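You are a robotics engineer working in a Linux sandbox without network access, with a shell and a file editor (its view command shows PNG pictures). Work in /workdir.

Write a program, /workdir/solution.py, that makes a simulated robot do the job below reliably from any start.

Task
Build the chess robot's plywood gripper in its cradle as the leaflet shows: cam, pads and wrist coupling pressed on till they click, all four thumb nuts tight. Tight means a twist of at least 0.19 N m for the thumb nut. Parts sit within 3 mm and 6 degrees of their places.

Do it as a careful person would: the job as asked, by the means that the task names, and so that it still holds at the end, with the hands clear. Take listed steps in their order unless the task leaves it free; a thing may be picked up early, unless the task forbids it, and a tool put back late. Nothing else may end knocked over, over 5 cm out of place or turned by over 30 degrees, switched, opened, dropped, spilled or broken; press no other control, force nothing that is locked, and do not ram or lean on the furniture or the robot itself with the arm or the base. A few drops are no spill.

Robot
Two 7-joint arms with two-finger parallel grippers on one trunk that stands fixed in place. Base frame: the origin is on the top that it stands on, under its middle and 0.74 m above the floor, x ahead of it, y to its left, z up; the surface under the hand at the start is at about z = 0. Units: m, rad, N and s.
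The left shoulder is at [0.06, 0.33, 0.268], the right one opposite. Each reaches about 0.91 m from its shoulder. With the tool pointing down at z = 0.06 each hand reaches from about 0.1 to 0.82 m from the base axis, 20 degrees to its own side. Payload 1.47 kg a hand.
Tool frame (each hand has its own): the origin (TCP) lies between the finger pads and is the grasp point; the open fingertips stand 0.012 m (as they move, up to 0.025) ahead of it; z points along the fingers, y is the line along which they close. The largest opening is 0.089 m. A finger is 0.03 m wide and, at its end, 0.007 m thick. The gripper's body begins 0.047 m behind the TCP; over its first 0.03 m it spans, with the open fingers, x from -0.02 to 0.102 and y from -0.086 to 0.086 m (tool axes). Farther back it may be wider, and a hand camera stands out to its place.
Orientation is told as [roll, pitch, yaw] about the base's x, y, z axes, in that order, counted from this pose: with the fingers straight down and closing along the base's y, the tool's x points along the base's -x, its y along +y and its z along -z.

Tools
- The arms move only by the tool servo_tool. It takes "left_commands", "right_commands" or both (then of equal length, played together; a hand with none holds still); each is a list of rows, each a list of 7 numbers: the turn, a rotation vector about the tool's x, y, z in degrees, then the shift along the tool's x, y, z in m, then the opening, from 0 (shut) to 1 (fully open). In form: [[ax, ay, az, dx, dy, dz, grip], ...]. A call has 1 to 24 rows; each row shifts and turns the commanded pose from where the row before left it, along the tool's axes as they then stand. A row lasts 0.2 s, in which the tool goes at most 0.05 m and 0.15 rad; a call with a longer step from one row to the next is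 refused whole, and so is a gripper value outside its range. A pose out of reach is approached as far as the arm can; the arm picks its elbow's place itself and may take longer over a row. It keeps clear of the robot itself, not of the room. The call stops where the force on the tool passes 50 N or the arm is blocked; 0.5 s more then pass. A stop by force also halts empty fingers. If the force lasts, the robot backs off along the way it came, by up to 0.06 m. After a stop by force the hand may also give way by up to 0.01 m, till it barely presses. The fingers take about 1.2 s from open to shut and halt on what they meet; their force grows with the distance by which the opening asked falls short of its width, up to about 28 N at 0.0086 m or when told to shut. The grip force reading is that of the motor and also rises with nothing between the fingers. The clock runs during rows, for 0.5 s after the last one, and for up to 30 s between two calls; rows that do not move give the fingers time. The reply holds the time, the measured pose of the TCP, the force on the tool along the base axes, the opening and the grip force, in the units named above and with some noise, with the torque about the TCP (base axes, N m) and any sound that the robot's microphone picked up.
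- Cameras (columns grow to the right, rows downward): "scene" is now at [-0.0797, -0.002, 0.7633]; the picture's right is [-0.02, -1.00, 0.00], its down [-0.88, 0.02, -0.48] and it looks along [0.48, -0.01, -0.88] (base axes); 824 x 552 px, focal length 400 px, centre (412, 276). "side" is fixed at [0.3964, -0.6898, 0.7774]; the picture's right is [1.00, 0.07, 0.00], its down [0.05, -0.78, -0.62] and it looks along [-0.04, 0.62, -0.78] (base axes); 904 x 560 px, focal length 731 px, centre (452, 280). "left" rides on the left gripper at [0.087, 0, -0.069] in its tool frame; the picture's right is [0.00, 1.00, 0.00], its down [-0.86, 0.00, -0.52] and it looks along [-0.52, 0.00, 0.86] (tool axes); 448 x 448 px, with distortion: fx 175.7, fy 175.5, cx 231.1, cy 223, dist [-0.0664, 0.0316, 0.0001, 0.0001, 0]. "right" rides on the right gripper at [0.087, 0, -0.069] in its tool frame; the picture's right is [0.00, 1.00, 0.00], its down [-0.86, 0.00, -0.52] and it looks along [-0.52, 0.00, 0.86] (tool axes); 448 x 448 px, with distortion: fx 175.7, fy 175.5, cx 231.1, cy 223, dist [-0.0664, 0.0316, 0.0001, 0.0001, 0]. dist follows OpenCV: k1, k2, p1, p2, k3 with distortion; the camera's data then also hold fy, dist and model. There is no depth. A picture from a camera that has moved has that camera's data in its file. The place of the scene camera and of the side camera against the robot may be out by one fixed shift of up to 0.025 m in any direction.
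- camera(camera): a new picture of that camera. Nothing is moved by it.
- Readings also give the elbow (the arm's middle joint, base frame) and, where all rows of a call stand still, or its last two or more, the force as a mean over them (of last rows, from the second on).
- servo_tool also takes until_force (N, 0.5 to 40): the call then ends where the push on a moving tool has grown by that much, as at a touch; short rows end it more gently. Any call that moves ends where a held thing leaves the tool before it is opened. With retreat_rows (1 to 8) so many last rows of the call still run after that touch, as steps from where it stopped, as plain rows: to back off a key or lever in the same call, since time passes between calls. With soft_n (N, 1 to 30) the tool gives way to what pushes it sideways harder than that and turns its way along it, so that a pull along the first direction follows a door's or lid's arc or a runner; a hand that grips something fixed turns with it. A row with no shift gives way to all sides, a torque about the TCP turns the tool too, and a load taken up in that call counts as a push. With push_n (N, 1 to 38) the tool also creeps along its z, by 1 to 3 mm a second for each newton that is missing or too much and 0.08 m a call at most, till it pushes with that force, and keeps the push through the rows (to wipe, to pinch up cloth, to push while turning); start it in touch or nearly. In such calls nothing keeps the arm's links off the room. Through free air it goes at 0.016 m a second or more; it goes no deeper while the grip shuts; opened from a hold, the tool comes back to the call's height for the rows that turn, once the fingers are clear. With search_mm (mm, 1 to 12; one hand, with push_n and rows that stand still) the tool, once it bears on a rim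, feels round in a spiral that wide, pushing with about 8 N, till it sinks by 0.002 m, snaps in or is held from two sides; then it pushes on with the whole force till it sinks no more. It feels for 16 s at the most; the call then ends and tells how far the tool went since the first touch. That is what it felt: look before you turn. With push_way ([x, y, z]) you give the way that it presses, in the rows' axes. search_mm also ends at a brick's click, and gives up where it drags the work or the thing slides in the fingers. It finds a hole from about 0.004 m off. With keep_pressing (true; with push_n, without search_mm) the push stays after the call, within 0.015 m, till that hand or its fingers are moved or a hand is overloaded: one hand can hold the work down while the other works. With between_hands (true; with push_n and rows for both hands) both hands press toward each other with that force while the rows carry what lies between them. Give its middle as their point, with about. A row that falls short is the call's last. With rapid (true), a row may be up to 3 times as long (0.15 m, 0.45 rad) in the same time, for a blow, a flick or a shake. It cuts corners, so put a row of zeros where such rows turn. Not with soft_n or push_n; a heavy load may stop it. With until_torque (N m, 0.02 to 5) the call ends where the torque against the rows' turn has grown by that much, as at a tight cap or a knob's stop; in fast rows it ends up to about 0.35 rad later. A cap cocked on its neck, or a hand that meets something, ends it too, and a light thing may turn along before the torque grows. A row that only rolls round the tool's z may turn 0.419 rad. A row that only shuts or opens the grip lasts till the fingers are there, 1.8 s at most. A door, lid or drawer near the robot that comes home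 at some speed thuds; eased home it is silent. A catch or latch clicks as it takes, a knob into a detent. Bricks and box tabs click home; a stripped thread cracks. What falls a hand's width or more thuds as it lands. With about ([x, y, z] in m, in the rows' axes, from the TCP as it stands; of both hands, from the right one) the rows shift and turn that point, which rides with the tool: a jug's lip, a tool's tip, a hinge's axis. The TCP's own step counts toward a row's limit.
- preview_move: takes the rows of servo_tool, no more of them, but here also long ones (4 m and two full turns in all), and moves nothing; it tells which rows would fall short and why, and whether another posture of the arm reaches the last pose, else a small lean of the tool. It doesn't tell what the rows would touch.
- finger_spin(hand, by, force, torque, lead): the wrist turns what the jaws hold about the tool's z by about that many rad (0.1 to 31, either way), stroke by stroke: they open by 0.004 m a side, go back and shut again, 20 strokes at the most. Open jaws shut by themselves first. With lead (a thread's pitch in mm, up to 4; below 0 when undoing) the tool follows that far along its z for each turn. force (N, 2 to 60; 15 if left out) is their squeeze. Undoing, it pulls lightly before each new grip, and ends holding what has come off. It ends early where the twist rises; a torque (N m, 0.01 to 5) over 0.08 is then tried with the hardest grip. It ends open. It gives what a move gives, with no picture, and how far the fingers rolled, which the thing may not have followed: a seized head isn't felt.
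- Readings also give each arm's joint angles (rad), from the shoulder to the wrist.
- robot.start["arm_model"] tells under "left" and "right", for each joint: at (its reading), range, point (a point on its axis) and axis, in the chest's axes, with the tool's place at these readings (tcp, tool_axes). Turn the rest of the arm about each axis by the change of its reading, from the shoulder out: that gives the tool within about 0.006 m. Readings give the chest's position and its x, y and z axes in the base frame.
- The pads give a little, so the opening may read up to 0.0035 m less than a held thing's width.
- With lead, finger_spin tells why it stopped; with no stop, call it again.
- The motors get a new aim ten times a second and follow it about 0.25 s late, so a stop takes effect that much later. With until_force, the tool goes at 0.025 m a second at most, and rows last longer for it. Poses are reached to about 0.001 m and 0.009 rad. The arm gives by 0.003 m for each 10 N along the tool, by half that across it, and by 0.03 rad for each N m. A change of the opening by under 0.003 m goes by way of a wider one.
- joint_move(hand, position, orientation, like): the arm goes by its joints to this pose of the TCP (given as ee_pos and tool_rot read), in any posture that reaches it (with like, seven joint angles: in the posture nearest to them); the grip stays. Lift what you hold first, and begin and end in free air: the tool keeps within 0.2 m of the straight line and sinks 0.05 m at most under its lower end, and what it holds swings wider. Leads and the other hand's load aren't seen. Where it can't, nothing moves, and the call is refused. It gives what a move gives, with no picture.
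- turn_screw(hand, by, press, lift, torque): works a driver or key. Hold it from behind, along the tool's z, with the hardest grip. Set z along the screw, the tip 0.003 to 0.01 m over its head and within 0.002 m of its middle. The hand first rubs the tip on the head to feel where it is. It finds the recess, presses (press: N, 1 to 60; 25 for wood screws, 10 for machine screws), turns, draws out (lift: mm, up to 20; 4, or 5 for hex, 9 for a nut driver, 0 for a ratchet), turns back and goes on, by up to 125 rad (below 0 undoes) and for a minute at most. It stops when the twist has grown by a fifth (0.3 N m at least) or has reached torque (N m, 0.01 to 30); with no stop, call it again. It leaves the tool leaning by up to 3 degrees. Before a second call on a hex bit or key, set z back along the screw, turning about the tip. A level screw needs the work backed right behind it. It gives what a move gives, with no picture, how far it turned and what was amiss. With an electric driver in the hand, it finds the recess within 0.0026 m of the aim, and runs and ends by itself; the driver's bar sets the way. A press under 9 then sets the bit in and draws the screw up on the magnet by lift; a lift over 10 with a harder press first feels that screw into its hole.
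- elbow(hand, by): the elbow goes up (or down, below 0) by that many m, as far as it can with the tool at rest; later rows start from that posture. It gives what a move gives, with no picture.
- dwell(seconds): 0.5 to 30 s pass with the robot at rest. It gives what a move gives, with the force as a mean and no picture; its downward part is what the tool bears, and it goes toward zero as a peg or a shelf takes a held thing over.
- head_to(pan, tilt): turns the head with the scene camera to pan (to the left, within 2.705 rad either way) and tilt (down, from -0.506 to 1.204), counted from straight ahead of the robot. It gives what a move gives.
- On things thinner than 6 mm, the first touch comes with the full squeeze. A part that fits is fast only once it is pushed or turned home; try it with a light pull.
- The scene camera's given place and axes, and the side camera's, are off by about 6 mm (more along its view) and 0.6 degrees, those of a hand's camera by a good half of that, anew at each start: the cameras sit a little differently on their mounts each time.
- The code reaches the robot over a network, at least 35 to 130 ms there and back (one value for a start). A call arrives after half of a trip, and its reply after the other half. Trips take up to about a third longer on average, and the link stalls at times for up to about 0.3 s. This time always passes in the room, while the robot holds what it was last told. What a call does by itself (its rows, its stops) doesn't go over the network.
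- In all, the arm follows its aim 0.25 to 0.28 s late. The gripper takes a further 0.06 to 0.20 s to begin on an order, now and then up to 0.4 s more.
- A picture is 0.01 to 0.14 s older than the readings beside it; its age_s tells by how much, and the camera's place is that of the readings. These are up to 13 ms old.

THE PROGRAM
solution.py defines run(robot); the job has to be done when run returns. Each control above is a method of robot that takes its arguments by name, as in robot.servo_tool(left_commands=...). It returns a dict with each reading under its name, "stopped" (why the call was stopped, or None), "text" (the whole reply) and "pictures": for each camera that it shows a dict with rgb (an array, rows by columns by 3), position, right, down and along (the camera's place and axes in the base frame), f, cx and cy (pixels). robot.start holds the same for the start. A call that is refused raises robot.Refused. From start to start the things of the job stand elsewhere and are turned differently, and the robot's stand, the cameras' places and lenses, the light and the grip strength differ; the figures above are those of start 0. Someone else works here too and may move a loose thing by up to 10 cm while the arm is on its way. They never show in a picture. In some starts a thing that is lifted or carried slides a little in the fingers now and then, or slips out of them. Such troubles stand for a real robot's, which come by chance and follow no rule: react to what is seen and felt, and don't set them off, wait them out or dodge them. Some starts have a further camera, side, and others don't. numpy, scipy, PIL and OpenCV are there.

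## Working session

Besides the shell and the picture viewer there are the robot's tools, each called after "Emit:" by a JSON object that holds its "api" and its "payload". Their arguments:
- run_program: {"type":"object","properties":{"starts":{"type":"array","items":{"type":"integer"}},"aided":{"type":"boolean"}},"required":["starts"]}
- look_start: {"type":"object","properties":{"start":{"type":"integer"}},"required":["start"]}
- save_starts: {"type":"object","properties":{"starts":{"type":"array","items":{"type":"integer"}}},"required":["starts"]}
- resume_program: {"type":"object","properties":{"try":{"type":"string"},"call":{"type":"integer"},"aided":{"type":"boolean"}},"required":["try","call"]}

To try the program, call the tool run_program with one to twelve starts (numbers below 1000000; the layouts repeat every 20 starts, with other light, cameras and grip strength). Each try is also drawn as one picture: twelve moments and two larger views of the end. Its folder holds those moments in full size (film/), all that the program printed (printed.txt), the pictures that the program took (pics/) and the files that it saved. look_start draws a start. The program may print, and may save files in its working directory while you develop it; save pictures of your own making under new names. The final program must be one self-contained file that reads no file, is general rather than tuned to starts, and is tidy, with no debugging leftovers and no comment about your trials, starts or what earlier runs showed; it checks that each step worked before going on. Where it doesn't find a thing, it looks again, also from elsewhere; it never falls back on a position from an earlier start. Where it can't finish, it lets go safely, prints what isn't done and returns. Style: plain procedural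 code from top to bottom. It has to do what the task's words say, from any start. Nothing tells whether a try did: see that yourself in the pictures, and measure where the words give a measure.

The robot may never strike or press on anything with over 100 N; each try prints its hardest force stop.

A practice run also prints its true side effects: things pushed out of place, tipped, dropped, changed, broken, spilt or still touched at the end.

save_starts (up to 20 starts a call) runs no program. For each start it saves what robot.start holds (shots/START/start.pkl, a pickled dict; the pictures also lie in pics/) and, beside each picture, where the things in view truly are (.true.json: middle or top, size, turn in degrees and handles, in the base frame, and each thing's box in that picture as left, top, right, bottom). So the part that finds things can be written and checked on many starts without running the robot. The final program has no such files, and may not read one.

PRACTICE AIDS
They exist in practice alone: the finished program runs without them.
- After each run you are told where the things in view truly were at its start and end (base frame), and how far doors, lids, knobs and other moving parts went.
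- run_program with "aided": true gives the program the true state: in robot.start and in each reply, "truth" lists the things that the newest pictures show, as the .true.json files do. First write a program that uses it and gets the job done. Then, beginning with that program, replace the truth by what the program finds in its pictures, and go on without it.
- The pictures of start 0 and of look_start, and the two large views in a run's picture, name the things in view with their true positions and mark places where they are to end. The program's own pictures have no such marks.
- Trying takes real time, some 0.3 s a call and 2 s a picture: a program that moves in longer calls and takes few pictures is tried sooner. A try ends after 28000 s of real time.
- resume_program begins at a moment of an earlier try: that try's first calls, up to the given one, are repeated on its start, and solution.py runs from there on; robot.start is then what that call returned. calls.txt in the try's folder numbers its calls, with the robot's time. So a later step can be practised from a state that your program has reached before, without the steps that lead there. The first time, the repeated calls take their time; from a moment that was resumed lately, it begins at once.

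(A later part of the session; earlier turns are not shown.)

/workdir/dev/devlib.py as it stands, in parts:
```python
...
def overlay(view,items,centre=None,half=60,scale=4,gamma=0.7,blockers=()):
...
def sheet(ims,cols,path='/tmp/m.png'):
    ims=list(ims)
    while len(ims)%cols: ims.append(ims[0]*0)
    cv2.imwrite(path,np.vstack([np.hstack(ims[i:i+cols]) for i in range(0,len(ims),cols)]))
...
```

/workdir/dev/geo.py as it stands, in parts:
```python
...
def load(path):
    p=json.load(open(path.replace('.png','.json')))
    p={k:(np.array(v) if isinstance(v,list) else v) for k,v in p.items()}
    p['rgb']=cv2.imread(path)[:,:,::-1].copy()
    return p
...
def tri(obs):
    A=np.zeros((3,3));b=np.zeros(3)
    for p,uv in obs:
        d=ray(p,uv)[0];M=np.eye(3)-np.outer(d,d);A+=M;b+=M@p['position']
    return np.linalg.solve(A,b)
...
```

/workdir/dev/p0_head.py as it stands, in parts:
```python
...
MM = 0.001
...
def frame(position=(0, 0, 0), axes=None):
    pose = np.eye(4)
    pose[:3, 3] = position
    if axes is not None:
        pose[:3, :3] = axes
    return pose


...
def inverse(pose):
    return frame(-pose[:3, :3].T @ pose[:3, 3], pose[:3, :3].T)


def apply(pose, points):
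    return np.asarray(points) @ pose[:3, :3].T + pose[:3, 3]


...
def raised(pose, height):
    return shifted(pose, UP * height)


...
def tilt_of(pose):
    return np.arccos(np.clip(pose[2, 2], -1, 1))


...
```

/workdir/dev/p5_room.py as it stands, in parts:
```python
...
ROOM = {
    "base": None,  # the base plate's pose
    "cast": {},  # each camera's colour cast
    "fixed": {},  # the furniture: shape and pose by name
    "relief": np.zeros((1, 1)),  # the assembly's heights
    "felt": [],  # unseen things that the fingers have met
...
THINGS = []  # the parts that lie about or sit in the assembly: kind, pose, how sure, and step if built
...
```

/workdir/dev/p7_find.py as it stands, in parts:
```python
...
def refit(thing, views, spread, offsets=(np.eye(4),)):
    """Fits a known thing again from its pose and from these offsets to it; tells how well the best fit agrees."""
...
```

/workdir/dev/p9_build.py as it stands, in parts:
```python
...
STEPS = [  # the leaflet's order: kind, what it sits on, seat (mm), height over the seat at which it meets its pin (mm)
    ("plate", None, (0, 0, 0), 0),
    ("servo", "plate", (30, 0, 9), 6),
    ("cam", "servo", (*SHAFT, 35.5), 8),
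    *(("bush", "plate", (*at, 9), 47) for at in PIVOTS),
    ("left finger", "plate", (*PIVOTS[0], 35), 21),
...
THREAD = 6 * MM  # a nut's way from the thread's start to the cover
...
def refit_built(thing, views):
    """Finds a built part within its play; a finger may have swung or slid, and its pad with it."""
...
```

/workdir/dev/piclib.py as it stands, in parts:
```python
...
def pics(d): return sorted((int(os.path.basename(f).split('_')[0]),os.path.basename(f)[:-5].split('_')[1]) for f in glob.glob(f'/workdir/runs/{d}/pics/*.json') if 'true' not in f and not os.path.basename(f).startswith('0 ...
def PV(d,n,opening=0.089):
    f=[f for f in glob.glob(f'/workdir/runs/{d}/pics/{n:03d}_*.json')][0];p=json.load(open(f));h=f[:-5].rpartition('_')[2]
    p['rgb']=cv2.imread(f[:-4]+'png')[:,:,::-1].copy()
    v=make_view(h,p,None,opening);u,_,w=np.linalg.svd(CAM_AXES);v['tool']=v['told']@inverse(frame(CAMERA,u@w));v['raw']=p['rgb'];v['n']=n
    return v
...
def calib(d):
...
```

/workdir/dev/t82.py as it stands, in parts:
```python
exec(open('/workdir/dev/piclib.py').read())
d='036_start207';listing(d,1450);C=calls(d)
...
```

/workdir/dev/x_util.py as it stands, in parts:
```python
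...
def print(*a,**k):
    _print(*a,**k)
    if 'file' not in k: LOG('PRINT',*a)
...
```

Emit:
{"api": "run_program", "payload": {"starts": [220,221,222,223,224,225,229,231,233,234,235,267]}}

```text
start 220: the program ran to its end; ended at 1700 s after 1129 calls; force stops 0; side effects: none; picture: runs/043_start220/film.png
truly, at the start (base frame, m): servo motor middle [0.177, 0.181, 0.017], turned -5.0 degrees; pivot bush middle [0.325, 0.248, 0.033], turned 126.0 degrees; plywood finger middle [0.289, 0.14, 0.026], turned 160.0 degrees; collar middle [0.253, -0.046, 0.019], turned -85.0 degrees; pivot bush middle [0.455, 0.165, 0.033], turned -146.0 degrees; plywood finger middle [0.243, 0.318, 0.026], turned -174.0 degrees; collar middle [0.379, 0.325, 0.019], turned 1.0 degrees; spacer middle [0.516, -0.103, 0.039], turned 42.0 degrees; spacer middle [0.196, -0.26, 0.006], turned -96.0 degrees; spacer middle [0.334, -0.295, 0.039], turned 91.0 degrees; spacer middle [0.204, -0.084, 0.025], turned -119.0 degrees; cover plate middle [0.416, -0.181, 0.026], turned -179.0 degrees; oval cam middle [0.39, 0.254, 0.02], turned -80.0 degrees; grip pad middle [0.448, 0.072, 0.021], turned -114.0 degrees; grip pad middle [0.321, -0.117, 0.021], turned 136.0 degrees; thumb nut middle [0.474, -0.379, 0.021], turned -131.0 degrees
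truly, at the end (base frame, m): servo motor middle [0.451, -0.024, 0.04], turned -91.0 degrees; pivot bush middle [0.401, -0.048, 0.042], turned 140.0 degrees; plywood finger middle [0.376, 0.001, 0.061], turned -90.0 degrees; collar middle [0.401, -0.048, 0.066], turned -70.0 degrees; pivot bush middle [0.401, 0.0, 0.042], turned -171.0 degrees; plywood finger middle [0.376, -0.049, 0.061], turned -90.0 degrees; collar middle [0.401, 0.001, 0.066], turned -37.0 degrees; spacer middle [0.465, -0.069, 0.047], turned 162.0 degrees; spacer middle [0.375, -0.069, 0.047], turned 129.0 degrees; spacer middle [0.376, 0.021, 0.047], turned 61.0 degrees; spacer middle [0.465, 0.021, 0.047], turned 127.0 degrees; cover plate middle [0.421, -0.024, 0.083], turned -90.0 degrees; oval cam middle [0.441, -0.024, 0.056], turned -91.0 degrees; grip pad middle [0.303, 0.0, 0.068], turned -46.0 degrees; grip pad middle [0.303, -0.048, 0.068], turned 146.0 degrees; thumb nut middle [0.376, -0.068, 0.084], turned -122.0 degrees
The servo is on.
The cam is on, with a click.
The bush is on.
The bush is on.
The left finger is on.
The right finger is on.
The collar is on.
The collar is on.
The pad is on, with a click.
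The pad is on, with a click.
The spacer is on.
The spacer is on.
The spacer is on.
The spacer is on.
Trying again, as the cover is not where it was seen.
Trying again, as the cover has slipped out.
The cover is on.
The nut is on.
The nut took four pulls of 0.25 N m or more.
The nut is on.
The nut took four pulls of 0.28 N m or more.
Trying again, as the nut has slipped out.
The nut is on.
The nut took four pulls of 0.28 N m or more.
The nut is on.
The nut took four pulls of 0.24 N m or more.
The coupling is on, with a click.
The gripper is built.

start 221: the program ran to its end; ended at 1818 s after 1208 calls; force stops 0; side effects: none; picture: runs/043_start221/film.png
truly, at the start (base frame, m): servo motor middle [0.182, 0.216, 0.01], turned -108.0 degrees; pivot bush middle [0.513, 0.171, 0.033], turned 39.0 degrees; plywood finger middle [0.386, 0.172, 0.026], turned -90.0 degrees; collar middle [0.485, 0.38, 0.005], turned 78.0 degrees; pivot bush middle [0.36, 0.262, 0.033], turned 145.0 degrees; plywood finger middle [0.233, 0.055, 0.026], turned 88.0 degrees; collar middle [0.479, 0.115, 0.019], turned -44.0 degrees; spacer middle [0.169, -0.234, 0.025], turned 66.0 degrees; spacer middle [0.5, -0.011, 0.039], turned -166.0 degrees; spacer middle [0.248, -0.049, 0.039], turned -85.0 degrees; spacer middle [0.255, -0.09, 0.039], turned -38.0 degrees; cover plate middle [0.451, -0.344, 0.026], turned 165.0 degrees; oval cam middle [0.545, 0.264, 0.006], turned 28.0 degrees; grip pad middle [0.441, 0.312, 0.021], turned -143.0 degrees; grip pad middle [0.343, 0.396, 0.007], turned -162.0 degrees; thumb nut middle [0.51, 0.066, 0.021], turned -109.0 degrees
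truly, at the end (base frame, m): servo motor middle [0.451, -0.024, 0.04], turned -90.0 degrees; pivot bush middle [0.401, -0.047, 0.042], turned 56.0 degrees; plywood finger middle [0.376, 0.002, 0.061], turned -90.0 degrees; collar middle [0.401, 0.0, 0.066], turned -74.0 degrees; pivot bush middle [0.401, 0.001, 0.042], turned 114.0 degrees; plywood finger middle [0.375, -0.049, 0.061], turned -90.0 degrees; collar middle [0.401, -0.048, 0.066], turned -29.0 degrees; spacer middle [0.375, -0.069, 0.047], turned -128.0 degrees; spacer middle [0.466, 0.022, 0.047], turned 81.0 degrees; spacer middle [0.466, -0.069, 0.047], turned 66.0 degrees; spacer middle [0.376, 0.022, 0.047], turned -64.0 degrees; cover plate middle [0.42, -0.024, 0.083], turned -90.0 degrees; oval cam middle [0.441, -0.024, 0.056], turned 89.0 degrees; grip pad middle [0.302, -0.047, 0.068], turned 173.0 degrees; grip pad middle [0.303, 0.0, 0.068], turned -160.0 degrees; thumb nut middle [0.376, 0.022, 0.084], turned -88.0 degrees
The servo is on.
The cam is on, with a click.
The bush is on.
The bush is on.
The left finger is on.
The right finger is on.
The collar is on.
The collar is on.
The pad is on, with a click.
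The pad is on, with a click.
The spacer is on.
The spacer is on.
The spacer is on.
The spacer is on.
The cover is on.
The nut is on.
The nut took four pulls of 0.31 N m or more.
The nut is on.
The nut took four pulls of 0.28 N m or more.
The nut is on.
The nut took four pulls of 0.31 N m or more.
The nut is on.
The nut took four pulls of 0.23 N m or more.
The coupling is on, with a click.
The gripper is built.

start 222: the program ran to its end; ended at 3208 s after 2110 calls; force stops 0; side effects: none; picture: runs/043_start222/film.png
truly, at the start (base frame, m): servo motor middle [0.485, 0.387, 0.017], turned -55.0 degrees; pivot bush middle [0.501, 0.291, 0.033], turned 51.0 degrees; plywood finger middle [0.21, 0.164, 0.024], turned -92.0 degrees; collar middle [0.182, -0.009, 0.005], turned -41.0 degrees; pivot bush middle [0.31, 0.369, 0.019], turned 152.0 degrees; plywood finger middle [0.386, 0.1, 0.026], turned -90.0 degrees; collar middle [0.207, 0.068, 0.009], turned -91.0 degrees; spacer middle [0.292, -0.371, 0.039], turned -54.0 degrees; spacer middle [0.268, 0.085, 0.039], turned -36.0 degrees; spacer middle [0.343, -0.426, 0.024], turned -7.0 degrees; spacer middle [0.183, -0.252, 0.025], turned -145.0 degrees; cover plate middle [0.439, -0.199, 0.026], turned -90.0 degrees; oval cam middle [0.21, 0.325, 0.013], turned -3.0 degrees; grip pad middle [0.191, 0.256, 0.007], turned -34.0 degrees; grip pad middle [0.232, -0.053, 0.021], turned 110.0 degrees; thumb nut middle [0.187, -0.362, 0.007], turned -155.0 degrees
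truly, at the end (base frame, m): servo motor middle [0.451, -0.023, 0.04], turned -90.0 degrees; pivot bush middle [0.401, -0.048, 0.042], turned 51.0 degrees; plywood finger middle [0.375, 0.002, 0.061], turned -90.0 degrees; collar middle [0.4, 0.001, 0.066], turned -101.0 degrees; pivot bush middle [0.4, 0.001, 0.042], turned 144.0 degrees; plywood finger middle [0.376, -0.049, 0.061], turned -91.0 degrees; collar middle [0.401, -0.048, 0.066], turned 21.0 degrees; spacer middle [0.465, -0.069, 0.047], turned 112.0 degrees; spacer middle [0.465, 0.021, 0.047], turned -67.0 degrees; spacer middle [0.375, -0.068, 0.047], turned -173.0 degrees; spacer middle [0.376, 0.021, 0.047], turned -17.0 degrees; cover plate middle [0.42, -0.024, 0.083], turned -90.0 degrees; oval cam middle [0.441, -0.023, 0.056], turned 90.0 degrees; grip pad middle [0.302, 0.001, 0.068], turned 158.0 degrees; grip pad middle [0.303, -0.047, 0.068], turned 79.0 degrees; thumb nut middle [0.376, 0.022, 0.084], turned 115.0 degrees
The servo is on.
Trying again, as the cam has slipped out.
The cam is on, with a click.
The bush is on.
The bush is on.
Trying again, as the left finger has slipped out.
Trying again, as the left finger has slipped out.
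The left finger is on.
The right finger is on.
The collar is on.
The collar is on.
The pad is on, with a click.
The pad is on, with a click.
The spacer is on.
The spacer is on.
The spacer is on.
The spacer is on.
The cover is on.
The nut is on.
The nut took four pulls of 0.24 N m or more.
Trying again, as the left hand does not get there.
Trying again, as the left hand does not get there.
The nut is on.
The nut took four pulls of 0.24 N m or more.
The nut is on.
The nut took four pulls of 0.22 N m or more.
The nut is on.
The nut took four pulls of 0.22 N m or more.
The coupling is on, with a click.
The gripper is built.

start 223: the program ran to its end; ended at 2382 s after 1529 calls; force stops 0; side effects: none; picture: runs/043_start223/film.png
truly, at the start (base frame, m): servo motor middle [0.243, 0.297, 0.031], turned -54.0 degrees; pivot bush middle [0.232, 0.224, 0.033], turned -107.0 degrees; plywood finger middle [0.168, 0.112, 0.012], turned -172.0 degrees; collar middle [0.53, 0.197, 0.009], turned 64.0 degrees; pivot bush middle [0.494, 0.339, 0.033], turned 146.0 degrees; plywood finger middle [0.396, 0.143, 0.026], turned -78.0 degrees; collar middle [0.275, 0.185, 0.019], turned 46.0 degrees; spacer middle [0.412, -0.368, 0.039], turned -7.0 degrees; spacer middle [0.365, -0.396, 0.039], turned -120.0 degrees; spacer middle [0.197, -0.406, 0.006], turned 93.0 degrees; spacer middle [0.266, -0.014, 0.039], turned -39.0 degrees; cover plate middle [0.404, -0.194, 0.026], turned 69.0 degrees; oval cam middle [0.292, 0.383, 0.006], turned 123.0 degrees; grip pad middle [0.395, 0.208, 0.021], turned -117.0 degrees; grip pad middle [0.258, -0.207, 0.021], turned -45.0 degrees; thumb nut middle [0.386, -0.307, 0.021], turned -35.0 degrees
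truly, at the end (base frame, m): servo motor middle [0.451, -0.023, 0.04], turned -90.0 degrees; pivot bush middle [0.4, 0.001, 0.042], turned -135.0 degrees; plywood finger middle [0.375, 0.002, 0.061], turned -90.0 degrees; collar middle [0.401, -0.047, 0.066], turned -39.0 degrees; pivot bush middle [0.4, -0.047, 0.042], turned 83.0 degrees; plywood finger middle [0.375, -0.049, 0.061], turned -90.0 degrees; collar middle [0.4, 0.001, 0.066], turned -13.0 degrees; spacer middle [0.465, 0.022, 0.047], turned -53.0 degrees; spacer middle [0.376, 0.022, 0.047], turned 34.0 degrees; spacer middle [0.375, -0.068, 0.047], turned -6.0 degrees; spacer middle [0.465, -0.068, 0.047], turned 101.0 degrees; cover plate middle [0.421, -0.023, 0.083], turned 90.0 degrees; oval cam middle [0.441, -0.023, 0.056], turned -90.0 degrees; grip pad middle [0.302, 0.0, 0.068], turned -133.0 degrees; grip pad middle [0.302, -0.047, 0.068], turned -75.0 degrees; thumb nut middle [0.376, -0.068, 0.084], turned 6.0 degrees
The servo is on.
The cam is on, with a click.
Trying again, as the bush has slipped out.
The bush is on.
The bush is on.
The left finger is on.
The right finger is on.
The collar is on.
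The collar is on.
The pad is on, with a click.
The pad is on, with a click.
The spacer is on.
The spacer is on.
Trying again, as the spacer has slipped out.
The spacer is on.
Trying again, as the spacer is not where it was seen.
The spacer is on.
Trying again, as the cover has slipped out.
The cover is on.
The nut is on.
The nut took four pulls of 0.28 N m or more.
Trying again, as the nut has slipped out.
The nut is on.
The nut took four pulls of 0.28 N m or more.
The nut is on.
The nut took four pulls of 0.31 N m or more.
Trying again, as the nut has slipped out.
The nut is on.
The nut took four pulls of 0.27 N m or more.
The coupling is on, with a click.
The gripper is built.

start 224: the program ran to its end; ended at 1771 s after 1161 calls; force stops 0; side effects: none; picture: runs/043_start224/film.png
truly, at the start (base frame, m): servo motor middle [0.553, 0.302, 0.017], turned -79.0 degrees; pivot bush middle [0.433, 0.281, 0.033], turned -54.0 degrees; plywood finger middle [0.21, 0.263, 0.019], turned -172.0 degrees; collar middle [0.226, 0.108, 0.019], turned 146.0 degrees; pivot bush middle [0.549, 0.357, 0.019], turned 108.0 degrees; plywood finger middle [0.431, 0.178, 0.026], turned -60.0 degrees; collar middle [0.249, 0.012, 0.019], turned 8.0 degrees; spacer middle [0.294, -0.153, 0.039], turned 144.0 degrees; spacer middle [0.257, -0.076, 0.039], turned 13.0 degrees; spacer middle [0.167, -0.317, 0.025], turned 114.0 degrees; spacer middle [0.324, -0.383, 0.039], turned 104.0 degrees; cover plate middle [0.439, -0.199, 0.026], turned -90.0 degrees; oval cam middle [0.353, 0.281, 0.02], turned -22.0 degrees; grip pad middle [0.173, 0.069, 0.007], turned -101.0 degrees; grip pad middle [0.465, -0.111, 0.021], turned -118.0 degrees; thumb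 nut middle [0.187, -0.247, 0.007], turned -29.0 degrees
truly, at the end (base frame, m): servo motor middle [0.451, -0.024, 0.04], turned -91.0 degrees; pivot bush middle [0.402, 0.0, 0.042], turned -82.0 degrees; plywood finger middle [0.376, 0.002, 0.061], turned -91.0 degrees; collar middle [0.4, -0.047, 0.066], turned 147.0 degrees; pivot bush middle [0.401, -0.047, 0.042], turned 127.0 degrees; plywood finger middle [0.375, -0.048, 0.061], turned -91.0 degrees; collar middle [0.402, 0.0, 0.066], turned 8.0 degrees; spacer middle [0.467, 0.02, 0.047], turned 173.0 degrees; spacer middle [0.377, 0.022, 0.047], turned -9.0 degrees; spacer middle [0.375, -0.068, 0.047], turned -25.0 degrees; spacer middle [0.466, -0.07, 0.047], turned -136.0 degrees; cover plate middle [0.421, -0.023, 0.083], turned -91.0 degrees; oval cam middle [0.441, -0.024, 0.056], turned -92.0 degrees; grip pad middle [0.303, 0.002, 0.068], turned -122.0 degrees; grip pad middle [0.302, -0.045, 0.068], turned 127.0 degrees; thumb nut middle [0.467, 0.02, 0.084], turned 124.0 degrees
The servo is on.
The cam is on, with a click.
The bush is on.
The bush is on.
The left finger is on.
The right finger is on.
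The collar is on.
The collar is on.
The pad is on, with a click.
The pad is on, with a click.
The spacer is on.
The spacer is on.
Trying again, as the spacer has slipped out.
The spacer is on.
The spacer is on.
The cover is on.
The nut is on.
The nut took four pulls of 0.31 N m or more.
The nut is on.
The nut took four pulls of 0.30 N m or more.
The nut is on.
The nut took four pulls of 0.25 N m or more.
The nut is on.
The nut took four pulls of 0.30 N m or more.
The coupling is on, with a click.
The gripper is built.

start 225: the program ran to its end; ended at 1956 s after 1273 calls; force stops 0; side effects: none; picture: runs/043_start225/film.png
truly, at the start (base frame, m): servo motor middle [0.202, 0.13, 0.024], turned 71.0 degrees; pivot bush middle [0.301, 0.307, 0.033], turned -147.0 degrees; plywood finger middle [0.367, 0.137, 0.026], turned 160.0 degrees; collar middle [0.466, 0.157, 0.019], turned -112.0 degrees; pivot bush middle [0.421, 0.272, 0.033], turned 66.0 degrees; plywood finger middle [0.201, -0.13, 0.012], turned 2.0 degrees; collar middle [0.209, 0.0, 0.009], turned -74.0 degrees; spacer middle [0.516, 0.038, 0.039], turned -34.0 degrees; spacer middle [0.509, -0.325, 0.039], turned 124.0 degrees; spacer middle [0.508, -0.383, 0.039], turned 69.0 degrees; spacer middle [0.196, -0.305, 0.006], turned 88.0 degrees; cover plate middle [0.411, -0.191, 0.026], turned 97.0 degrees; oval cam middle [0.481, 0.253, 0.02], turned -62.0 degrees; grip pad middle [0.233, 0.069, 0.021], turned -85.0 degrees; grip pad middle [0.239, 0.259, 0.021], turned 132.0 degrees; thumb nut middle [0.388, -0.297, 0.021], turned 113.0 degrees
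truly, at the end (base frame, m): servo motor middle [0.451, -0.024, 0.04], turned -91.0 degrees; pivot bush middle [0.402, 0.0, 0.042], turned -172.0 degrees; plywood finger middle [0.377, 0.002, 0.061], turned -91.0 degrees; collar middle [0.402, 0.0, 0.066], turned -172.0 degrees; pivot bush middle [0.401, -0.047, 0.042], turned 66.0 degrees; plywood finger middle [0.376, -0.049, 0.061], turned -91.0 degrees; collar middle [0.401, -0.047, 0.066], turned 25.0 degrees; spacer middle [0.377, 0.022, 0.047], turned -54.0 degrees; spacer middle [0.466, 0.021, 0.047], turned 94.0 degrees; spacer middle [0.376, -0.068, 0.047], turned 173.0 degrees; cover plate middle [0.421, -0.024, 0.083], turned 90.0 degrees; oval cam middle [0.441, -0.024, 0.056], turned -90.0 degrees; grip pad middle [0.303, -0.046, 0.068], turned -113.0 degrees; grip pad middle [0.304, 0.002, 0.068], turned 95.0 degrees; thumb nut middle [0.466, -0.069, 0.084], turned 130.0 degrees; thumb nut middle [0.376, -0.068, 0.084], turned -112.0 degrees
The servo is on.
The cam is on, with a click.
The bush is on.
The bush is on.
The left finger is on.
Trying again, as the fingers met something on their way down.
The right finger is on.
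The collar is on.
The collar is on.
The pad is on, with a click.
The pad is on, with a click.
The spacer is on.
The spacer is on.
The spacer is on.
The spacer is on.
The cover is on.
The nut is on.
The nut took four pulls of 0.22 N m or more.
The nut is on.
The nut took four pulls of 0.22 N m or more.
The nut is on.
The nut took four pulls of 0.23 N m or more.
The nut is on.
The nut took four pulls of 0.24 N m or more.
The coupling is on, with a click.
The gripper is built.

start 229: the program ran to its end; ended at 1938 s after 1242 calls; force stops 0; side effects: none; picture: runs/043_start229/film.png
truly, at the start (base frame, m): servo motor middle [0.252, 0.246, 0.031], turned 160.0 degrees; pivot bush middle [0.383, 0.248, 0.033], turned 28.0 degrees; plywood finger middle [0.386, 0.173, 0.026], turned -90.0 degrees; collar middle [0.333, 0.258, 0.019], turned 158.0 degrees; pivot bush middle [0.42, 0.382, 0.019], turned 12.0 degrees; plywood finger middle [0.386, 0.1, 0.026], turned -90.0 degrees; collar middle [0.266, 0.389, 0.005], turned -57.0 degrees; spacer middle [0.33, -0.302, 0.039], turned -70.0 degrees; spacer middle [0.242, -0.4, 0.039], turned -88.0 degrees; spacer middle [0.504, -0.106, 0.039], turned 114.0 degrees; spacer middle [0.271, -0.403, 0.02], turned 4.0 degrees; cover plate middle [0.445, -0.221, 0.026], turned 81.0 degrees; oval cam middle [0.216, 0.297, 0.018], turned -103.0 degrees; grip pad middle [0.498, 0.272, 0.021], turned -84.0 degrees; grip pad middle [0.359, 0.337, 0.021], turned -157.0 degrees; thumb nut middle [0.273, -0.239, 0.021], turned -23.0 degrees
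truly, at the end (base frame, m): servo motor middle [0.45, -0.023, 0.04], turned -91.0 degrees; pivot bush middle [0.401, 0.001, 0.042], turned 9.0 degrees; plywood finger middle [0.376, 0.002, 0.061], turned -90.0 degrees; collar middle [0.401, 0.001, 0.066], turned 144.0 degrees; plywood finger middle [0.376, -0.049, 0.061], turned -91.0 degrees; collar middle [0.4, -0.047, 0.066], turned -147.0 degrees; spacer middle [0.465, 0.021, 0.047], turned -173.0 degrees; spacer middle [0.464, -0.068, 0.047], turned 97.0 degrees; spacer middle [0.375, 0.022, 0.047], turned 83.0 degrees; spacer middle [0.374, -0.068, 0.047], turned -8.0 degrees; cover plate middle [0.419, -0.024, 0.083], turned 0.0 degrees; oval cam middle [0.44, -0.023, 0.056], turned -90.0 degrees; grip pad middle [0.303, -0.047, 0.068], turned -132.0 degrees; grip pad middle [0.303, 0.001, 0.068], turned 169.0 degrees; thumb nut middle [0.375, -0.068, 0.084], turned -60.0 degrees; thumb nut middle [0.375, 0.022, 0.084], turned -96.0 degrees
The servo is on.
The cam is on, with a click.
The bush is on.
The bush is on.
The left finger is on.
The right finger is on.
The collar is on.
The collar is on.
The pad is on, with a click.
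The pad is on, with a click.
The spacer is on.
The spacer is on.
The spacer is on.
The spacer is on.
The cover is on.
Trying again, as the nut is not where it was seen.
The nut is on.
The nut took four pulls of 0.25 N m or more.
The nut is on.
The nut took four pulls of 0.25 N m or more.
The nut is on.
The nut took four pulls of 0.24 N m or more.
Trying again, as the nut has slipped out.
The nut is on.
The nut took four pulls of 0.27 N m or more.
The coupling is on, with a click.
The gripper is built.

start 231: the program ran to its end; ended at 1633 s after 1064 calls; force stops 0; side effects: none; picture: runs/043_start231/film.png
truly, at the start (base frame, m): servo motor middle [0.203, 0.008, 0.017], turned 163.0 degrees; pivot bush middle [0.389, 0.351, 0.033], turned -64.0 degrees; plywood finger middle [0.386, 0.173, 0.026], turned -90.0 degrees; collar middle [0.446, 0.238, 0.019], turned -128.0 degrees; pivot bush middle [0.343, 0.291, 0.033], turned -11.0 degrees; plywood finger middle [0.386, 0.1, 0.026], turned -90.0 degrees; collar middle [0.179, 0.066, 0.005], turned 78.0 degrees; spacer middle [0.326, -0.068, 0.039], turned 119.0 degrees; spacer middle [0.228, -0.255, 0.039], turned 36.0 degrees; spacer middle [0.224, -0.181, 0.039], turned -89.0 degrees; spacer middle [0.208, -0.212, 0.025], turned 162.0 degrees; cover plate middle [0.457, -0.237, 0.026], turned -87.0 degrees; oval cam middle [0.512, 0.027, 0.02], turned 2.0 degrees; grip pad middle [0.461, 0.395, 0.007], turned 60.0 degrees; grip pad middle [0.264, -0.013, 0.021], turned -50.0 degrees; thumb nut middle [0.453, -0.38, 0.021], turned 67.0 degrees
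truly, at the end (base frame, m): servo motor middle [0.451, -0.024, 0.04], turned -91.0 degrees; pivot bush middle [0.4, -0.048, 0.042], turned -56.0 degrees; plywood finger middle [0.376, 0.002, 0.061], turned -91.0 degrees; collar middle [0.4, -0.048, 0.066], turned -131.0 degrees; pivot bush middle [0.401, 0.001, 0.042], turned -26.0 degrees; plywood finger middle [0.375, -0.049, 0.061], turned -91.0 degrees; collar middle [0.401, 0.001, 0.066], turned 64.0 degrees; spacer middle [0.376, -0.068, 0.047], turned 126.0 degrees; spacer middle [0.376, 0.022, 0.047], turned 37.0 degrees; spacer middle [0.467, 0.021, 0.047], turned -119.0 degrees; spacer middle [0.465, -0.069, 0.047], turned -54.0 degrees; cover plate middle [0.421, -0.023, 0.083], turned -91.0 degrees; oval cam middle [0.441, -0.024, 0.056], turned -92.0 degrees; grip pad middle [0.302, -0.046, 0.068], turned 54.0 degrees; grip pad middle [0.303, 0.002, 0.068], turned -68.0 degrees; thumb nut middle [0.465, -0.069, 0.084], turned -19.0 degrees
The servo is on.
The cam is on, with a click.
The bush is on.
The bush is on.
The left finger is on.
The right finger is on.
The collar is on.
The collar is on.
The pad is on, with a click.
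The pad is on, with a click.
The spacer is on.
The spacer is on.
The spacer is on.
The spacer is on.
The cover is on.
The nut is on.
The nut took four pulls of 0.28 N m or more.
The nut is on.
The nut took four pulls of 0.27 N m or more.
The nut is on.
The nut took four pulls of 0.23 N m or more.
The nut is on.
The nut took four pulls of 0.31 N m or more.
The coupling is on, with a click.
The gripper is built.

start 233: the program ran to its end; ended at 1727 s after 1137 calls; force stops 0; side effects: none; picture: runs/043_start233/film.png
truly, at the start (base frame, m): servo motor middle [0.495, 0.339, 0.031], turned 34.0 degrees; pivot bush middle [0.3, 0.306, 0.033], turned -61.0 degrees; plywood finger middle [0.203, -0.001, 0.018], turned -172.0 degrees; collar middle [0.501, 0.153, 0.019], turned 101.0 degrees; pivot bush middle [0.305, 0.163, 0.033], turned -175.0 degrees; plywood finger middle [0.404, 0.126, 0.026], turned 149.0 degrees; collar middle [0.272, 0.393, 0.005], turned -118.0 degrees; spacer middle [0.212, -0.169, 0.025], turned 171.0 degrees; spacer middle [0.206, -0.333, 0.025], turned -135.0 degrees; spacer middle [0.355, -0.205, 0.039], turned -164.0 degrees; spacer middle [0.548, -0.3, 0.025], turned 52.0 degrees; cover plate middle [0.439, -0.199, 0.026], turned -90.0 degrees; oval cam middle [0.242, 0.214, 0.02], turned 73.0 degrees; grip pad middle [0.309, -0.104, 0.021], turned -41.0 degrees; grip pad middle [0.447, 0.355, 0.021], turned -5.0 degrees; thumb nut middle [0.17, -0.258, 0.007], turned 142.0 degrees
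truly, at the end (base frame, m): servo motor middle [0.451, -0.024, 0.04], turned -90.0 degrees; pivot bush middle [0.4, 0.0, 0.042], turned -85.0 degrees; plywood finger middle [0.375, 0.001, 0.061], turned -90.0 degrees; collar middle [0.4, 0.0, 0.066], turned 101.0 degrees; pivot bush middle [0.401, -0.048, 0.042], turned -159.0 degrees; plywood finger middle [0.376, -0.05, 0.061], turned -91.0 degrees; collar middle [0.401, -0.048, 0.066], turned -53.0 degrees; spacer middle [0.465, 0.021, 0.047], turned -159.0 degrees; spacer middle [0.465, -0.07, 0.047], turned 98.0 degrees; spacer middle [0.376, 0.021, 0.047], turned 173.0 degrees; spacer middle [0.375, -0.069, 0.047], turned 82.0 degrees; cover plate middle [0.421, -0.025, 0.083], turned -90.0 degrees; oval cam middle [0.441, -0.024, 0.056], turned 90.0 degrees; grip pad middle [0.302, -0.001, 0.068], turned -116.0 degrees; grip pad middle [0.303, -0.048, 0.068], turned -19.0 degrees; thumb nut middle [0.466, 0.021, 0.084], turned 0.0 degrees
Trying again, as the servo is not where it was seen.
The servo is on.
The cam is on, with a click.
The bush is on.
The bush is on.
The left finger is on.
The right finger is on.
The collar is on.
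The collar is on.
The pad is on, with a click.
The pad is on, with a click.
The spacer is on.
The spacer is on.
The spacer is on.
The spacer is on.
The cover is on.
The nut is on.
The nut took four pulls of 0.23 N m or more.
The nut is on.
The nut took four pulls of 0.31 N m or more.
The nut is on.
The nut took four pulls of 0.24 N m or more.
The nut is on.
The nut took four pulls of 0.27 N m or more.
The coupling is on, with a click.
The gripper is built.

start 234: the program ran to its end; ended at 1950 s after 1214 calls; force stops 0; side effects: none; picture: runs/043_start234/film.png
truly, at the start (base frame, m): servo motor middle [0.463, 0.1, 0.031], turned 173.0 degrees; pivot bush middle [0.195, 0.393, 0.033], turned -134.0 degrees; plywood finger middle [0.343, 0.413, 0.025], turned 175.0 degrees; collar middle [0.158, 0.216, 0.009], turned -64.0 degrees; pivot bush middle [0.278, 0.272, 0.033], turned 15.0 degrees; plywood finger middle [0.409, 0.219, 0.026], turned 171.0 degrees; collar middle [0.414, 0.396, 0.019], turned -102.0 degrees; spacer middle [0.252, -0.066, 0.039], turned 2.0 degrees; spacer middle [0.327, -0.265, 0.039], turned -74.0 degrees; spacer middle [0.431, -0.365, 0.025], turned -65.0 degrees; spacer middle [0.185, -0.034, 0.039], turned 107.0 degrees; cover plate middle [0.389, -0.149, 0.026], turned -90.0 degrees; oval cam middle [0.217, 0.145, 0.02], turned 163.0 degrees; grip pad middle [0.177, 0.258, 0.021], turned -90.0 degrees; grip pad middle [0.136, 0.168, 0.007], turned -23.0 degrees; thumb nut middle [0.194, 0.022, 0.021], turned 1.0 degrees
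truly, at the end (base frame, m): servo motor middle [0.401, 0.026, 0.04], turned -91.0 degrees; plywood finger middle [0.326, 0.052, 0.061], turned -91.0 degrees; collar middle [0.351, 0.002, 0.066], turned 142.0 degrees; plywood finger middle [0.325, 0.001, 0.061], turned -91.0 degrees; collar middle [0.351, 0.051, 0.066], turned -102.0 degrees; spacer middle [0.325, -0.018, 0.047], turned 30.0 degrees; spacer middle [0.416, 0.07, 0.047], turned 157.0 degrees; spacer middle [0.327, 0.072, 0.047], turned -110.0 degrees; spacer middle [0.415, -0.019, 0.047], turned -127.0 degrees; cover plate middle [0.371, 0.026, 0.083], turned -1.0 degrees; oval cam middle [0.391, 0.026, 0.056], turned 90.0 degrees; grip pad middle [0.253, 0.052, 0.068], turned -110.0 degrees; grip pad middle [0.252, 0.004, 0.068], turned -85.0 degrees; thumb nut middle [0.415, -0.019, 0.084], turned 24.0 degrees; thumb nut middle [0.327, 0.072, 0.084], turned -65.0 degrees; thumb nut middle [0.325, -0.018, 0.084], turned 94.0 degrees
The servo is on.
The cam is on, with a click.
The bush is on.
The bush is on.
The left finger is on.
The right finger is on.
The collar is on.
The collar is on.
The pad is on, with a click.
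The pad is on, with a click.
The spacer is on.
The spacer is on.
The spacer is on.
The spacer is on.
The cover is on.
The nut is on.
The nut took four pulls of 0.24 N m or more.
The nut is on.
The nut took four pulls of 0.22 N m or more.
The nut is on.
The nut took four pulls of 0.25 N m or more.
The nut is on.
The nut took four pulls of 0.24 N m or more.
The coupling is on, with a click.
The gripper is built.

start 235: the program ran to its end; ended at 1571 s after 991 calls; force stops 0; side effects: none; picture: runs/043_start235/film.png
truly, at the start (base frame, m): servo motor middle [0.558, 0.372, 0.017], turned 49.0 degrees; pivot bush middle [0.503, 0.174, 0.033], turned 159.0 degrees; plywood finger middle [0.272, 0.071, 0.026], turned -166.0 degrees; collar middle [0.505, 0.256, 0.019], turned -119.0 degrees; pivot bush middle [0.393, 0.499, 0.019], turned -170.0 degrees; plywood finger middle [0.416, 0.338, 0.026], turned -111.0 degrees; collar middle [0.293, 0.441, 0.019], turned -100.0 degrees; spacer middle [0.207, -0.083, 0.025], turned 124.0 degrees; spacer middle [0.366, 0.185, 0.039], turned -145.0 degrees; spacer middle [0.51, -0.282, 0.039], turned -91.0 degrees; spacer middle [0.169, -0.104, 0.025], turned -176.0 degrees; cover plate middle [0.443, -0.151, 0.026], turned -103.0 degrees; oval cam middle [0.257, 0.319, 0.02], turned -77.0 degrees; grip pad middle [0.208, 0.035, 0.007], turned 105.0 degrees; grip pad middle [0.197, 0.328, 0.007], turned -118.0 degrees; thumb nut middle [0.323, -0.27, 0.021], turned -34.0 degrees
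truly, at the end (base frame, m): servo motor middle [0.451, 0.076, 0.04], turned -91.0 degrees; pivot bush middle [0.401, 0.1, 0.042], turned 143.0 degrees; plywood finger middle [0.376, 0.102, 0.061], turned -91.0 degrees; collar middle [0.401, 0.1, 0.066], turned -133.0 degrees; pivot bush middle [0.401, 0.052, 0.042], turned -152.0 degrees; plywood finger middle [0.376, 0.051, 0.061], turned -91.0 degrees; collar middle [0.401, 0.053, 0.066], turned -42.0 degrees; spacer middle [0.466, 0.03, 0.047], turned -127.0 degrees; spacer middle [0.375, 0.032, 0.047], turned -117.0 degrees; spacer middle [0.467, 0.12, 0.047], turned -105.0 degrees; spacer middle [0.377, 0.122, 0.047], turned 153.0 degrees; cover plate middle [0.421, 0.076, 0.083], turned -91.0 degrees; oval cam middle [0.441, 0.076, 0.056], turned -91.0 degrees; grip pad middle [0.303, 0.053, 0.068], turned -160.0 degrees; grip pad middle [0.303, 0.101, 0.068], turned -9.0 degrees; thumb nut middle [0.375, 0.032, 0.084], turned -29.0 degrees
The servo is on.
The cam is on, with a click.
The bush is on.
The bush is on.
The left finger is on.
The right finger is on.
The collar is on.
The collar is on.
The pad is on, with a click.
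The pad is on, with a click.
The spacer is on.
The spacer is on.
The spacer is on.
The spacer is on.
The cover is on.
The nut is on.
The nut took four pulls of 0.27 N m or more.
The nut is on.
The nut took four pulls of 0.25 N m or more.
The nut is on.
The nut took four pulls of 0.27 N m or more.
The nut is on.
The nut took four pulls of 0.30 N m or more.
The coupling is on, with a click.
The gripper is built.

start 267: the program ran to its end; ended at 2239 s after 1421 calls; force stops 0; side effects: none; picture: runs/043_start267/film.png
truly, at the start (base frame, m): servo motor middle [0.542, 0.232, 0.017], turned 19.0 degrees; pivot bush middle [0.291, 0.349, 0.033], turned -74.0 degrees; plywood finger middle [0.407, 0.183, 0.026], turned -101.0 degrees; collar middle [0.469, 0.324, 0.019], turned -109.0 degrees; pivot bush middle [0.446, 0.254, 0.033], turned -69.0 degrees; plywood finger middle [0.386, 0.1, 0.026], turned -90.0 degrees; collar middle [0.472, 0.398, 0.005], turned 39.0 degrees; spacer middle [0.376, -0.419, 0.025], turned 28.0 degrees; spacer middle [0.187, -0.126, 0.025], turned -99.0 degrees; spacer middle [0.171, -0.233, 0.025], turned 36.0 degrees; spacer middle [0.282, -0.043, 0.039], turned -166.0 degrees; cover plate middle [0.445, -0.224, 0.026], turned -170.0 degrees; oval cam middle [0.222, 0.295, 0.02], turned 125.0 degrees; grip pad middle [0.19, 0.231, 0.007], turned 113.0 degrees; grip pad middle [0.34, -0.095, 0.021], turned -93.0 degrees; thumb nut middle [0.333, -0.175, 0.021], turned 71.0 degrees
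truly, at the end (base frame, m): servo motor middle [0.451, -0.024, 0.04], turned -91.0 degrees; pivot bush middle [0.401, -0.048, 0.042], turned 46.0 degrees; plywood finger middle [0.375, 0.001, 0.061], turned -90.0 degrees; collar middle [0.4, -0.048, 0.066], turned -109.0 degrees; pivot bush middle [0.401, 0.0, 0.042], turned -84.0 degrees; plywood finger middle [0.376, -0.049, 0.061], turned -90.0 degrees; collar middle [0.401, 0.0, 0.066], turned 40.0 degrees; spacer middle [0.375, -0.069, 0.047], turned 37.0 degrees; spacer middle [0.466, 0.02, 0.047], turned -70.0 degrees; spacer middle [0.377, 0.021, 0.047], turned 110.0 degrees; spacer middle [0.466, -0.069, 0.047], turned -35.0 degrees; cover plate middle [0.421, -0.024, 0.083], turned -91.0 degrees; oval cam middle [0.441, -0.024, 0.056], turned 88.0 degrees; grip pad middle [0.302, -0.047, 0.068], turned 36.0 degrees; grip pad middle [0.302, 0.0, 0.068], turned 56.0 degrees; thumb nut middle [0.376, 0.021, 0.084], turned -71.0 degrees
The servo is on.
The cam is on, with a click.
The bush is on.
The bush is on.
The left finger is on.
The right finger is on.
The collar is on.
The collar is on.
Trying again, as the pad has slipped out.
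Trying again, as the pad does not click this way up.
The pad is on, with a click.
The pad is on, with a click.
The spacer is on.
The spacer is on.
The spacer is on.
The spacer is on.
The cover is on.
The nut is on.
The nut took four pulls of 0.33 N m or more.
The nut is on.
The nut took four pulls of 0.29 N m or more.
The nut is on.
The nut took four pulls of 0.24 N m or more.
The nut is on.
The nut took four pulls of 0.27 N m or more.
The coupling is on, with a click.
The gripper is built.
```

```bash
cd /workdir/dev; cat > t107.py <<'E'
exec(open('/workdir/dev/piclib.py').read())
def LOG(*a): pass
import pickle
d=sys.argv[1];calib(d);b=ROOM['base']
for i,(kind,_,seat,_) in enumerate(STEPS[1:],1):
    p=b@frame(np.multiply(seat,MM))
    if kind=='nut': p=raised(p,-THREAD)
    THINGS.append(dict(kind=kind,pose=p,seat=p,step=i,sure=1))
P=pics(d);V=[PV(d,n) for n,h in P[-5:]]
out=[]
for t in THINGS:
    if t['kind'] in('nut','coupling','pad','spacer'):
        s=refit(t,V,[2*MM,2*MM,2*MM,0.05,0.05,0.01]) if t['kind']!='pad' else refit_built(t,V)
        e=inverse(t['seat'])@t['pose'];out.append('%s %.1fmm(z%+.1f) %.0fdeg s%.2f'%(t['kind'][:3],np.linalg.norm(e[:3,3])/MM,e[2,3]/MM,np.degrees(tilt_of(e)),s))
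print(d,'; '.join(o for o in out if not o.startswith('spa')));print('    ','; '.join(o for o in out if o.startswith('spa')))
c=apply(b,[-0.03,0,0.05])
# the look before the cover: the latest earlier set of views from the same spots
same=[n for n,h in P[45:-6] if np.linalg.norm(np.array(json.load(open(f'/workdir/runs/{d}/pics/{n:03d}_{h}.json'))['position'])-V[1]['told'][:3,3])<0.01]
ims=[overlay(v,[],centre=c,half=62,scale=2.3) for v in ([PV(d,same[-1])] if same else [V[0]])+[V[1]]]
for im in ims: cv2.putText(im,d[-3:],(4,18),0,0.6,(255,255,0),2)
pickle.dump(ims,open(f'/tmp/{d}.pk','wb'))
E
ls ../runs | grep 043_ | OMP_NUM_THREADS=1 xargs -P2 -n1 python t107.py 2>&1 | grep -v "^base"; python - <<'E'
exec(open('/workdir/dev/devlib.py').read())
import pickle
sheet([im for f in sorted(glob.glob('/tmp/043_*.pk')) for im in pickle.load(open(f,'rb'))],6)
E
```

```text
043_start221 pad 0.7mm(z+0.0) 0deg s0.71; pad 1.8mm(z+0.0) 0deg s0.73; nut 1.5mm(z-0.4) 1deg s0.65; nut 1.7mm(z-0.3) 1deg s0.67; nut 1.2mm(z-0.1) 0deg s0.59; nut 1.6mm(z-0.1) 0deg s0.65; cou 1.7mm(z-0.1) 1deg s0.76
     spa 1.1mm(z-0.6) 0deg s0.34; spa 1.3mm(z+0.1) 0deg s0.38; spa 1.7mm(z-0.9) 0deg s0.66; spa 0.9mm(z-0.0) 0deg s0.27
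043_start220 pad 0.4mm(z-0.0) 0deg s0.83; pad 0.2mm(z-0.0) 0deg s0.82; nut 0.6mm(z-0.4) 1deg s0.78; nut 0.6mm(z-0.3) 0deg s0.75; nut 0.7mm(z-0.4) 0deg s0.73; nut 0.7mm(z-0.4) 0deg s0.75; cou 1.0mm(z-0.9) 1deg s0.88
     spa 0.8mm(z-0.5) 0deg s0.34; spa 0.4mm(z+0.1) 0deg s0.44; spa 0.8mm(z-0.1) 0deg s0.42; spa 0.9mm(z-0.2) 0deg s0.66
043_start222 pad 0.8mm(z+0.0) 0deg s0.82; pad 1.2mm(z+0.0) 0deg s0.80; nut 0.5mm(z+0.2) 1deg s0.77; nut 0.7mm(z+0.0) 0deg s0.82; nut 0.7mm(z+0.5) 1deg s0.76; nut 0.6mm(z+0.1) 0deg s0.80; cou 0.8mm(z-0.6) 1deg s0.86
     spa 1.4mm(z+0.4) 0deg s0.60; spa 0.6mm(z+0.3) 0deg s0.45; spa 0.5mm(z-0.3) 1deg s0.79; spa 1.0mm(z+0.1) 0deg s0.44
043_start223 pad 0.2mm(z+0.0) 0deg s0.77; pad 0.2mm(z+0.0) 0deg s0.76; nut 0.7mm(z-0.0) 0deg s0.70; nut 1.0mm(z-0.1) 0deg s0.75; nut 0.7mm(z+0.2) 0deg s0.71; nut 1.0mm(z+0.1) 0deg s0.74; cou 1.0mm(z-0.1) 0deg s0.86
     spa 0.9mm(z-0.5) 0deg s0.31; spa 0.6mm(z-0.3) 0deg s0.42; spa 1.0mm(z-0.4) 0deg s0.78; spa 0.4mm(z+0.2) 0deg s0.43
043_start224 pad 2.1mm(z+0.0) 0deg s0.77; pad 2.4mm(z+0.1) 0deg s0.77; nut 1.2mm(z-0.2) 1deg s0.72; nut 1.2mm(z-0.1) 1deg s0.78; nut 0.8mm(z+0.3) 0deg s0.79; nut 0.9mm(z+0.3) 1deg s0.79; cou 0.7mm(z-0.4) 1deg s0.88
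     spa 1.2mm(z-0.2) 0deg s0.64; spa 0.4mm(z+0.3) 0deg s0.49; spa 0.4mm(z-0.2) 0deg s0.72; spa 1.2mm(z+0.1) 0deg s0.49
043_start225 pad 1.3mm(z+0.0) 0deg s0.71; pad 1.4mm(z+0.0) 0deg s0.68; nut 0.8mm(z-0.2) 1deg s0.69; nut 0.9mm(z-0.2) 1deg s0.70; nut 0.5mm(z+0.4) 0deg s0.67; nut 0.5mm(z+0.1) 1deg s0.74; cou 0.9mm(z-0.7) 0deg s0.82
     spa 0.4mm(z-0.3) 0deg s0.41; spa 0.2mm(z-0.1) 0deg s0.34; spa 0.5mm(z-0.4) 0deg s0.71; spa 0.7mm(z+0.3) 0deg s0.50
043_start229 pad 1.0mm(z+0.0) 0deg s0.80; pad 1.3mm(z+0.0) 0deg s0.82; nut 0.5mm(z-0.2) 0deg s0.74; nut 1.3mm(z-0.0) 0deg s0.73; nut 1.1mm(z-0.2) 0deg s0.72; nut 1.5mm(z-0.2) 1deg s0.74; cou 1.8mm(z-0.4) 0deg s0.85
     spa 0.3mm(z-0.2) 0deg s0.59; spa 1.6mm(z-0.5) 0deg s0.46; spa 1.3mm(z-0.1) 0deg s0.48; spa 1.5mm(z-0.3) 0deg s0.61
043_start231 pad 1.2mm(z+0.0) 0deg s0.82; pad 1.5mm(z+0.0) 0deg s0.81; nut 1.3mm(z+0.0) 1deg s0.76; nut 1.2mm(z-0.1) 1deg s0.80; nut 0.9mm(z+0.2) 0deg s0.75; nut 0.4mm(z+0.1) 0deg s0.78; cou 0.5mm(z-0.5) 1deg s0.88
     spa 0.6mm(z+0.0) 0deg s0.43; spa 0.2mm(z-0.0) 0deg s0.42; spa 0.7mm(z-0.2) 1deg s0.74; spa 0.4mm(z+0.3) 0deg s0.52
043_start233 pad 1.5mm(z+0.0) 0deg s0.82; pad 0.1mm(z+0.1) 0deg s0.78; nut 1.4mm(z+0.1) 1deg s0.73; nut 1.2mm(z+0.0) 1deg s0.77; nut 1.1mm(z+0.3) 0deg s0.76; nut 1.0mm(z+0.3) 1deg s0.78; cou 1.3mm(z+0.1) 1deg s0.87
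     spa 0.8mm(z-0.5) 0deg s0.36; spa 0.3mm(z+0.0) 0deg s0.46; spa 0.9mm(z-0.3) 1deg s0.83; spa 1.2mm(z+0.3) 0deg s0.59
043_start234 pad 2.3mm(z+0.0) 0deg s0.82; pad 2.3mm(z+0.0) 0deg s0.85; nut 1.2mm(z+0.2) 1deg s0.70; nut 0.3mm(z+0.0) 1deg s0.74; nut 1.7mm(z+0.2) 0deg s0.73; nut 1.0mm(z-0.1) 0deg s0.78; cou 1.3mm(z-0.8) 0deg s0.84
     spa 0.6mm(z-0.1) 0deg s0.48; spa 1.3mm(z+0.0) 0deg s0.59; spa 1.6mm(z-0.6) 0deg s0.80; spa 1.1mm(z+0.0) 1deg s0.52
043_start235 pad 1.2mm(z+0.0) 0deg s0.74; pad 0.8mm(z+0.0) 0deg s0.74; nut 0.9mm(z-0.1) 1deg s0.69; nut 1.0mm(z-0.1) 1deg s0.70; nut 0.9mm(z+0.2) 1deg s0.69; nut 0.7mm(z+0.1) 0deg s0.69; cou 0.8mm(z-0.8) 0deg s0.80
     spa 1.6mm(z-0.1) 0deg s0.50; spa 1.5mm(z+0.4) 1deg s0.43; spa 1.1mm(z+0.1) 0deg s0.55; spa 0.8mm(z-0.6) 0deg s0.61
043_start267 pad 0.6mm(z+0.0) 0deg s0.72; pad 0.9mm(z+0.0) 0deg s0.75; nut 0.6mm(z-0.0) 1deg s0.68; nut 0.4mm(z-0.1) 1deg s0.70; nut 1.1mm(z+0.1) 1deg s0.62; nut 0.8mm(z+0.2) 1deg s0.69; cou 0.8mm(z-0.1) 1deg s0.77
     spa 0.7mm(z-0.2) 0deg s0.55; spa 0.8mm(z-0.2) 0deg s0.29; spa 1.0mm(z-0.1) 1deg s0.67; spa 0.4mm(z-0.1) 1deg s0.50
```

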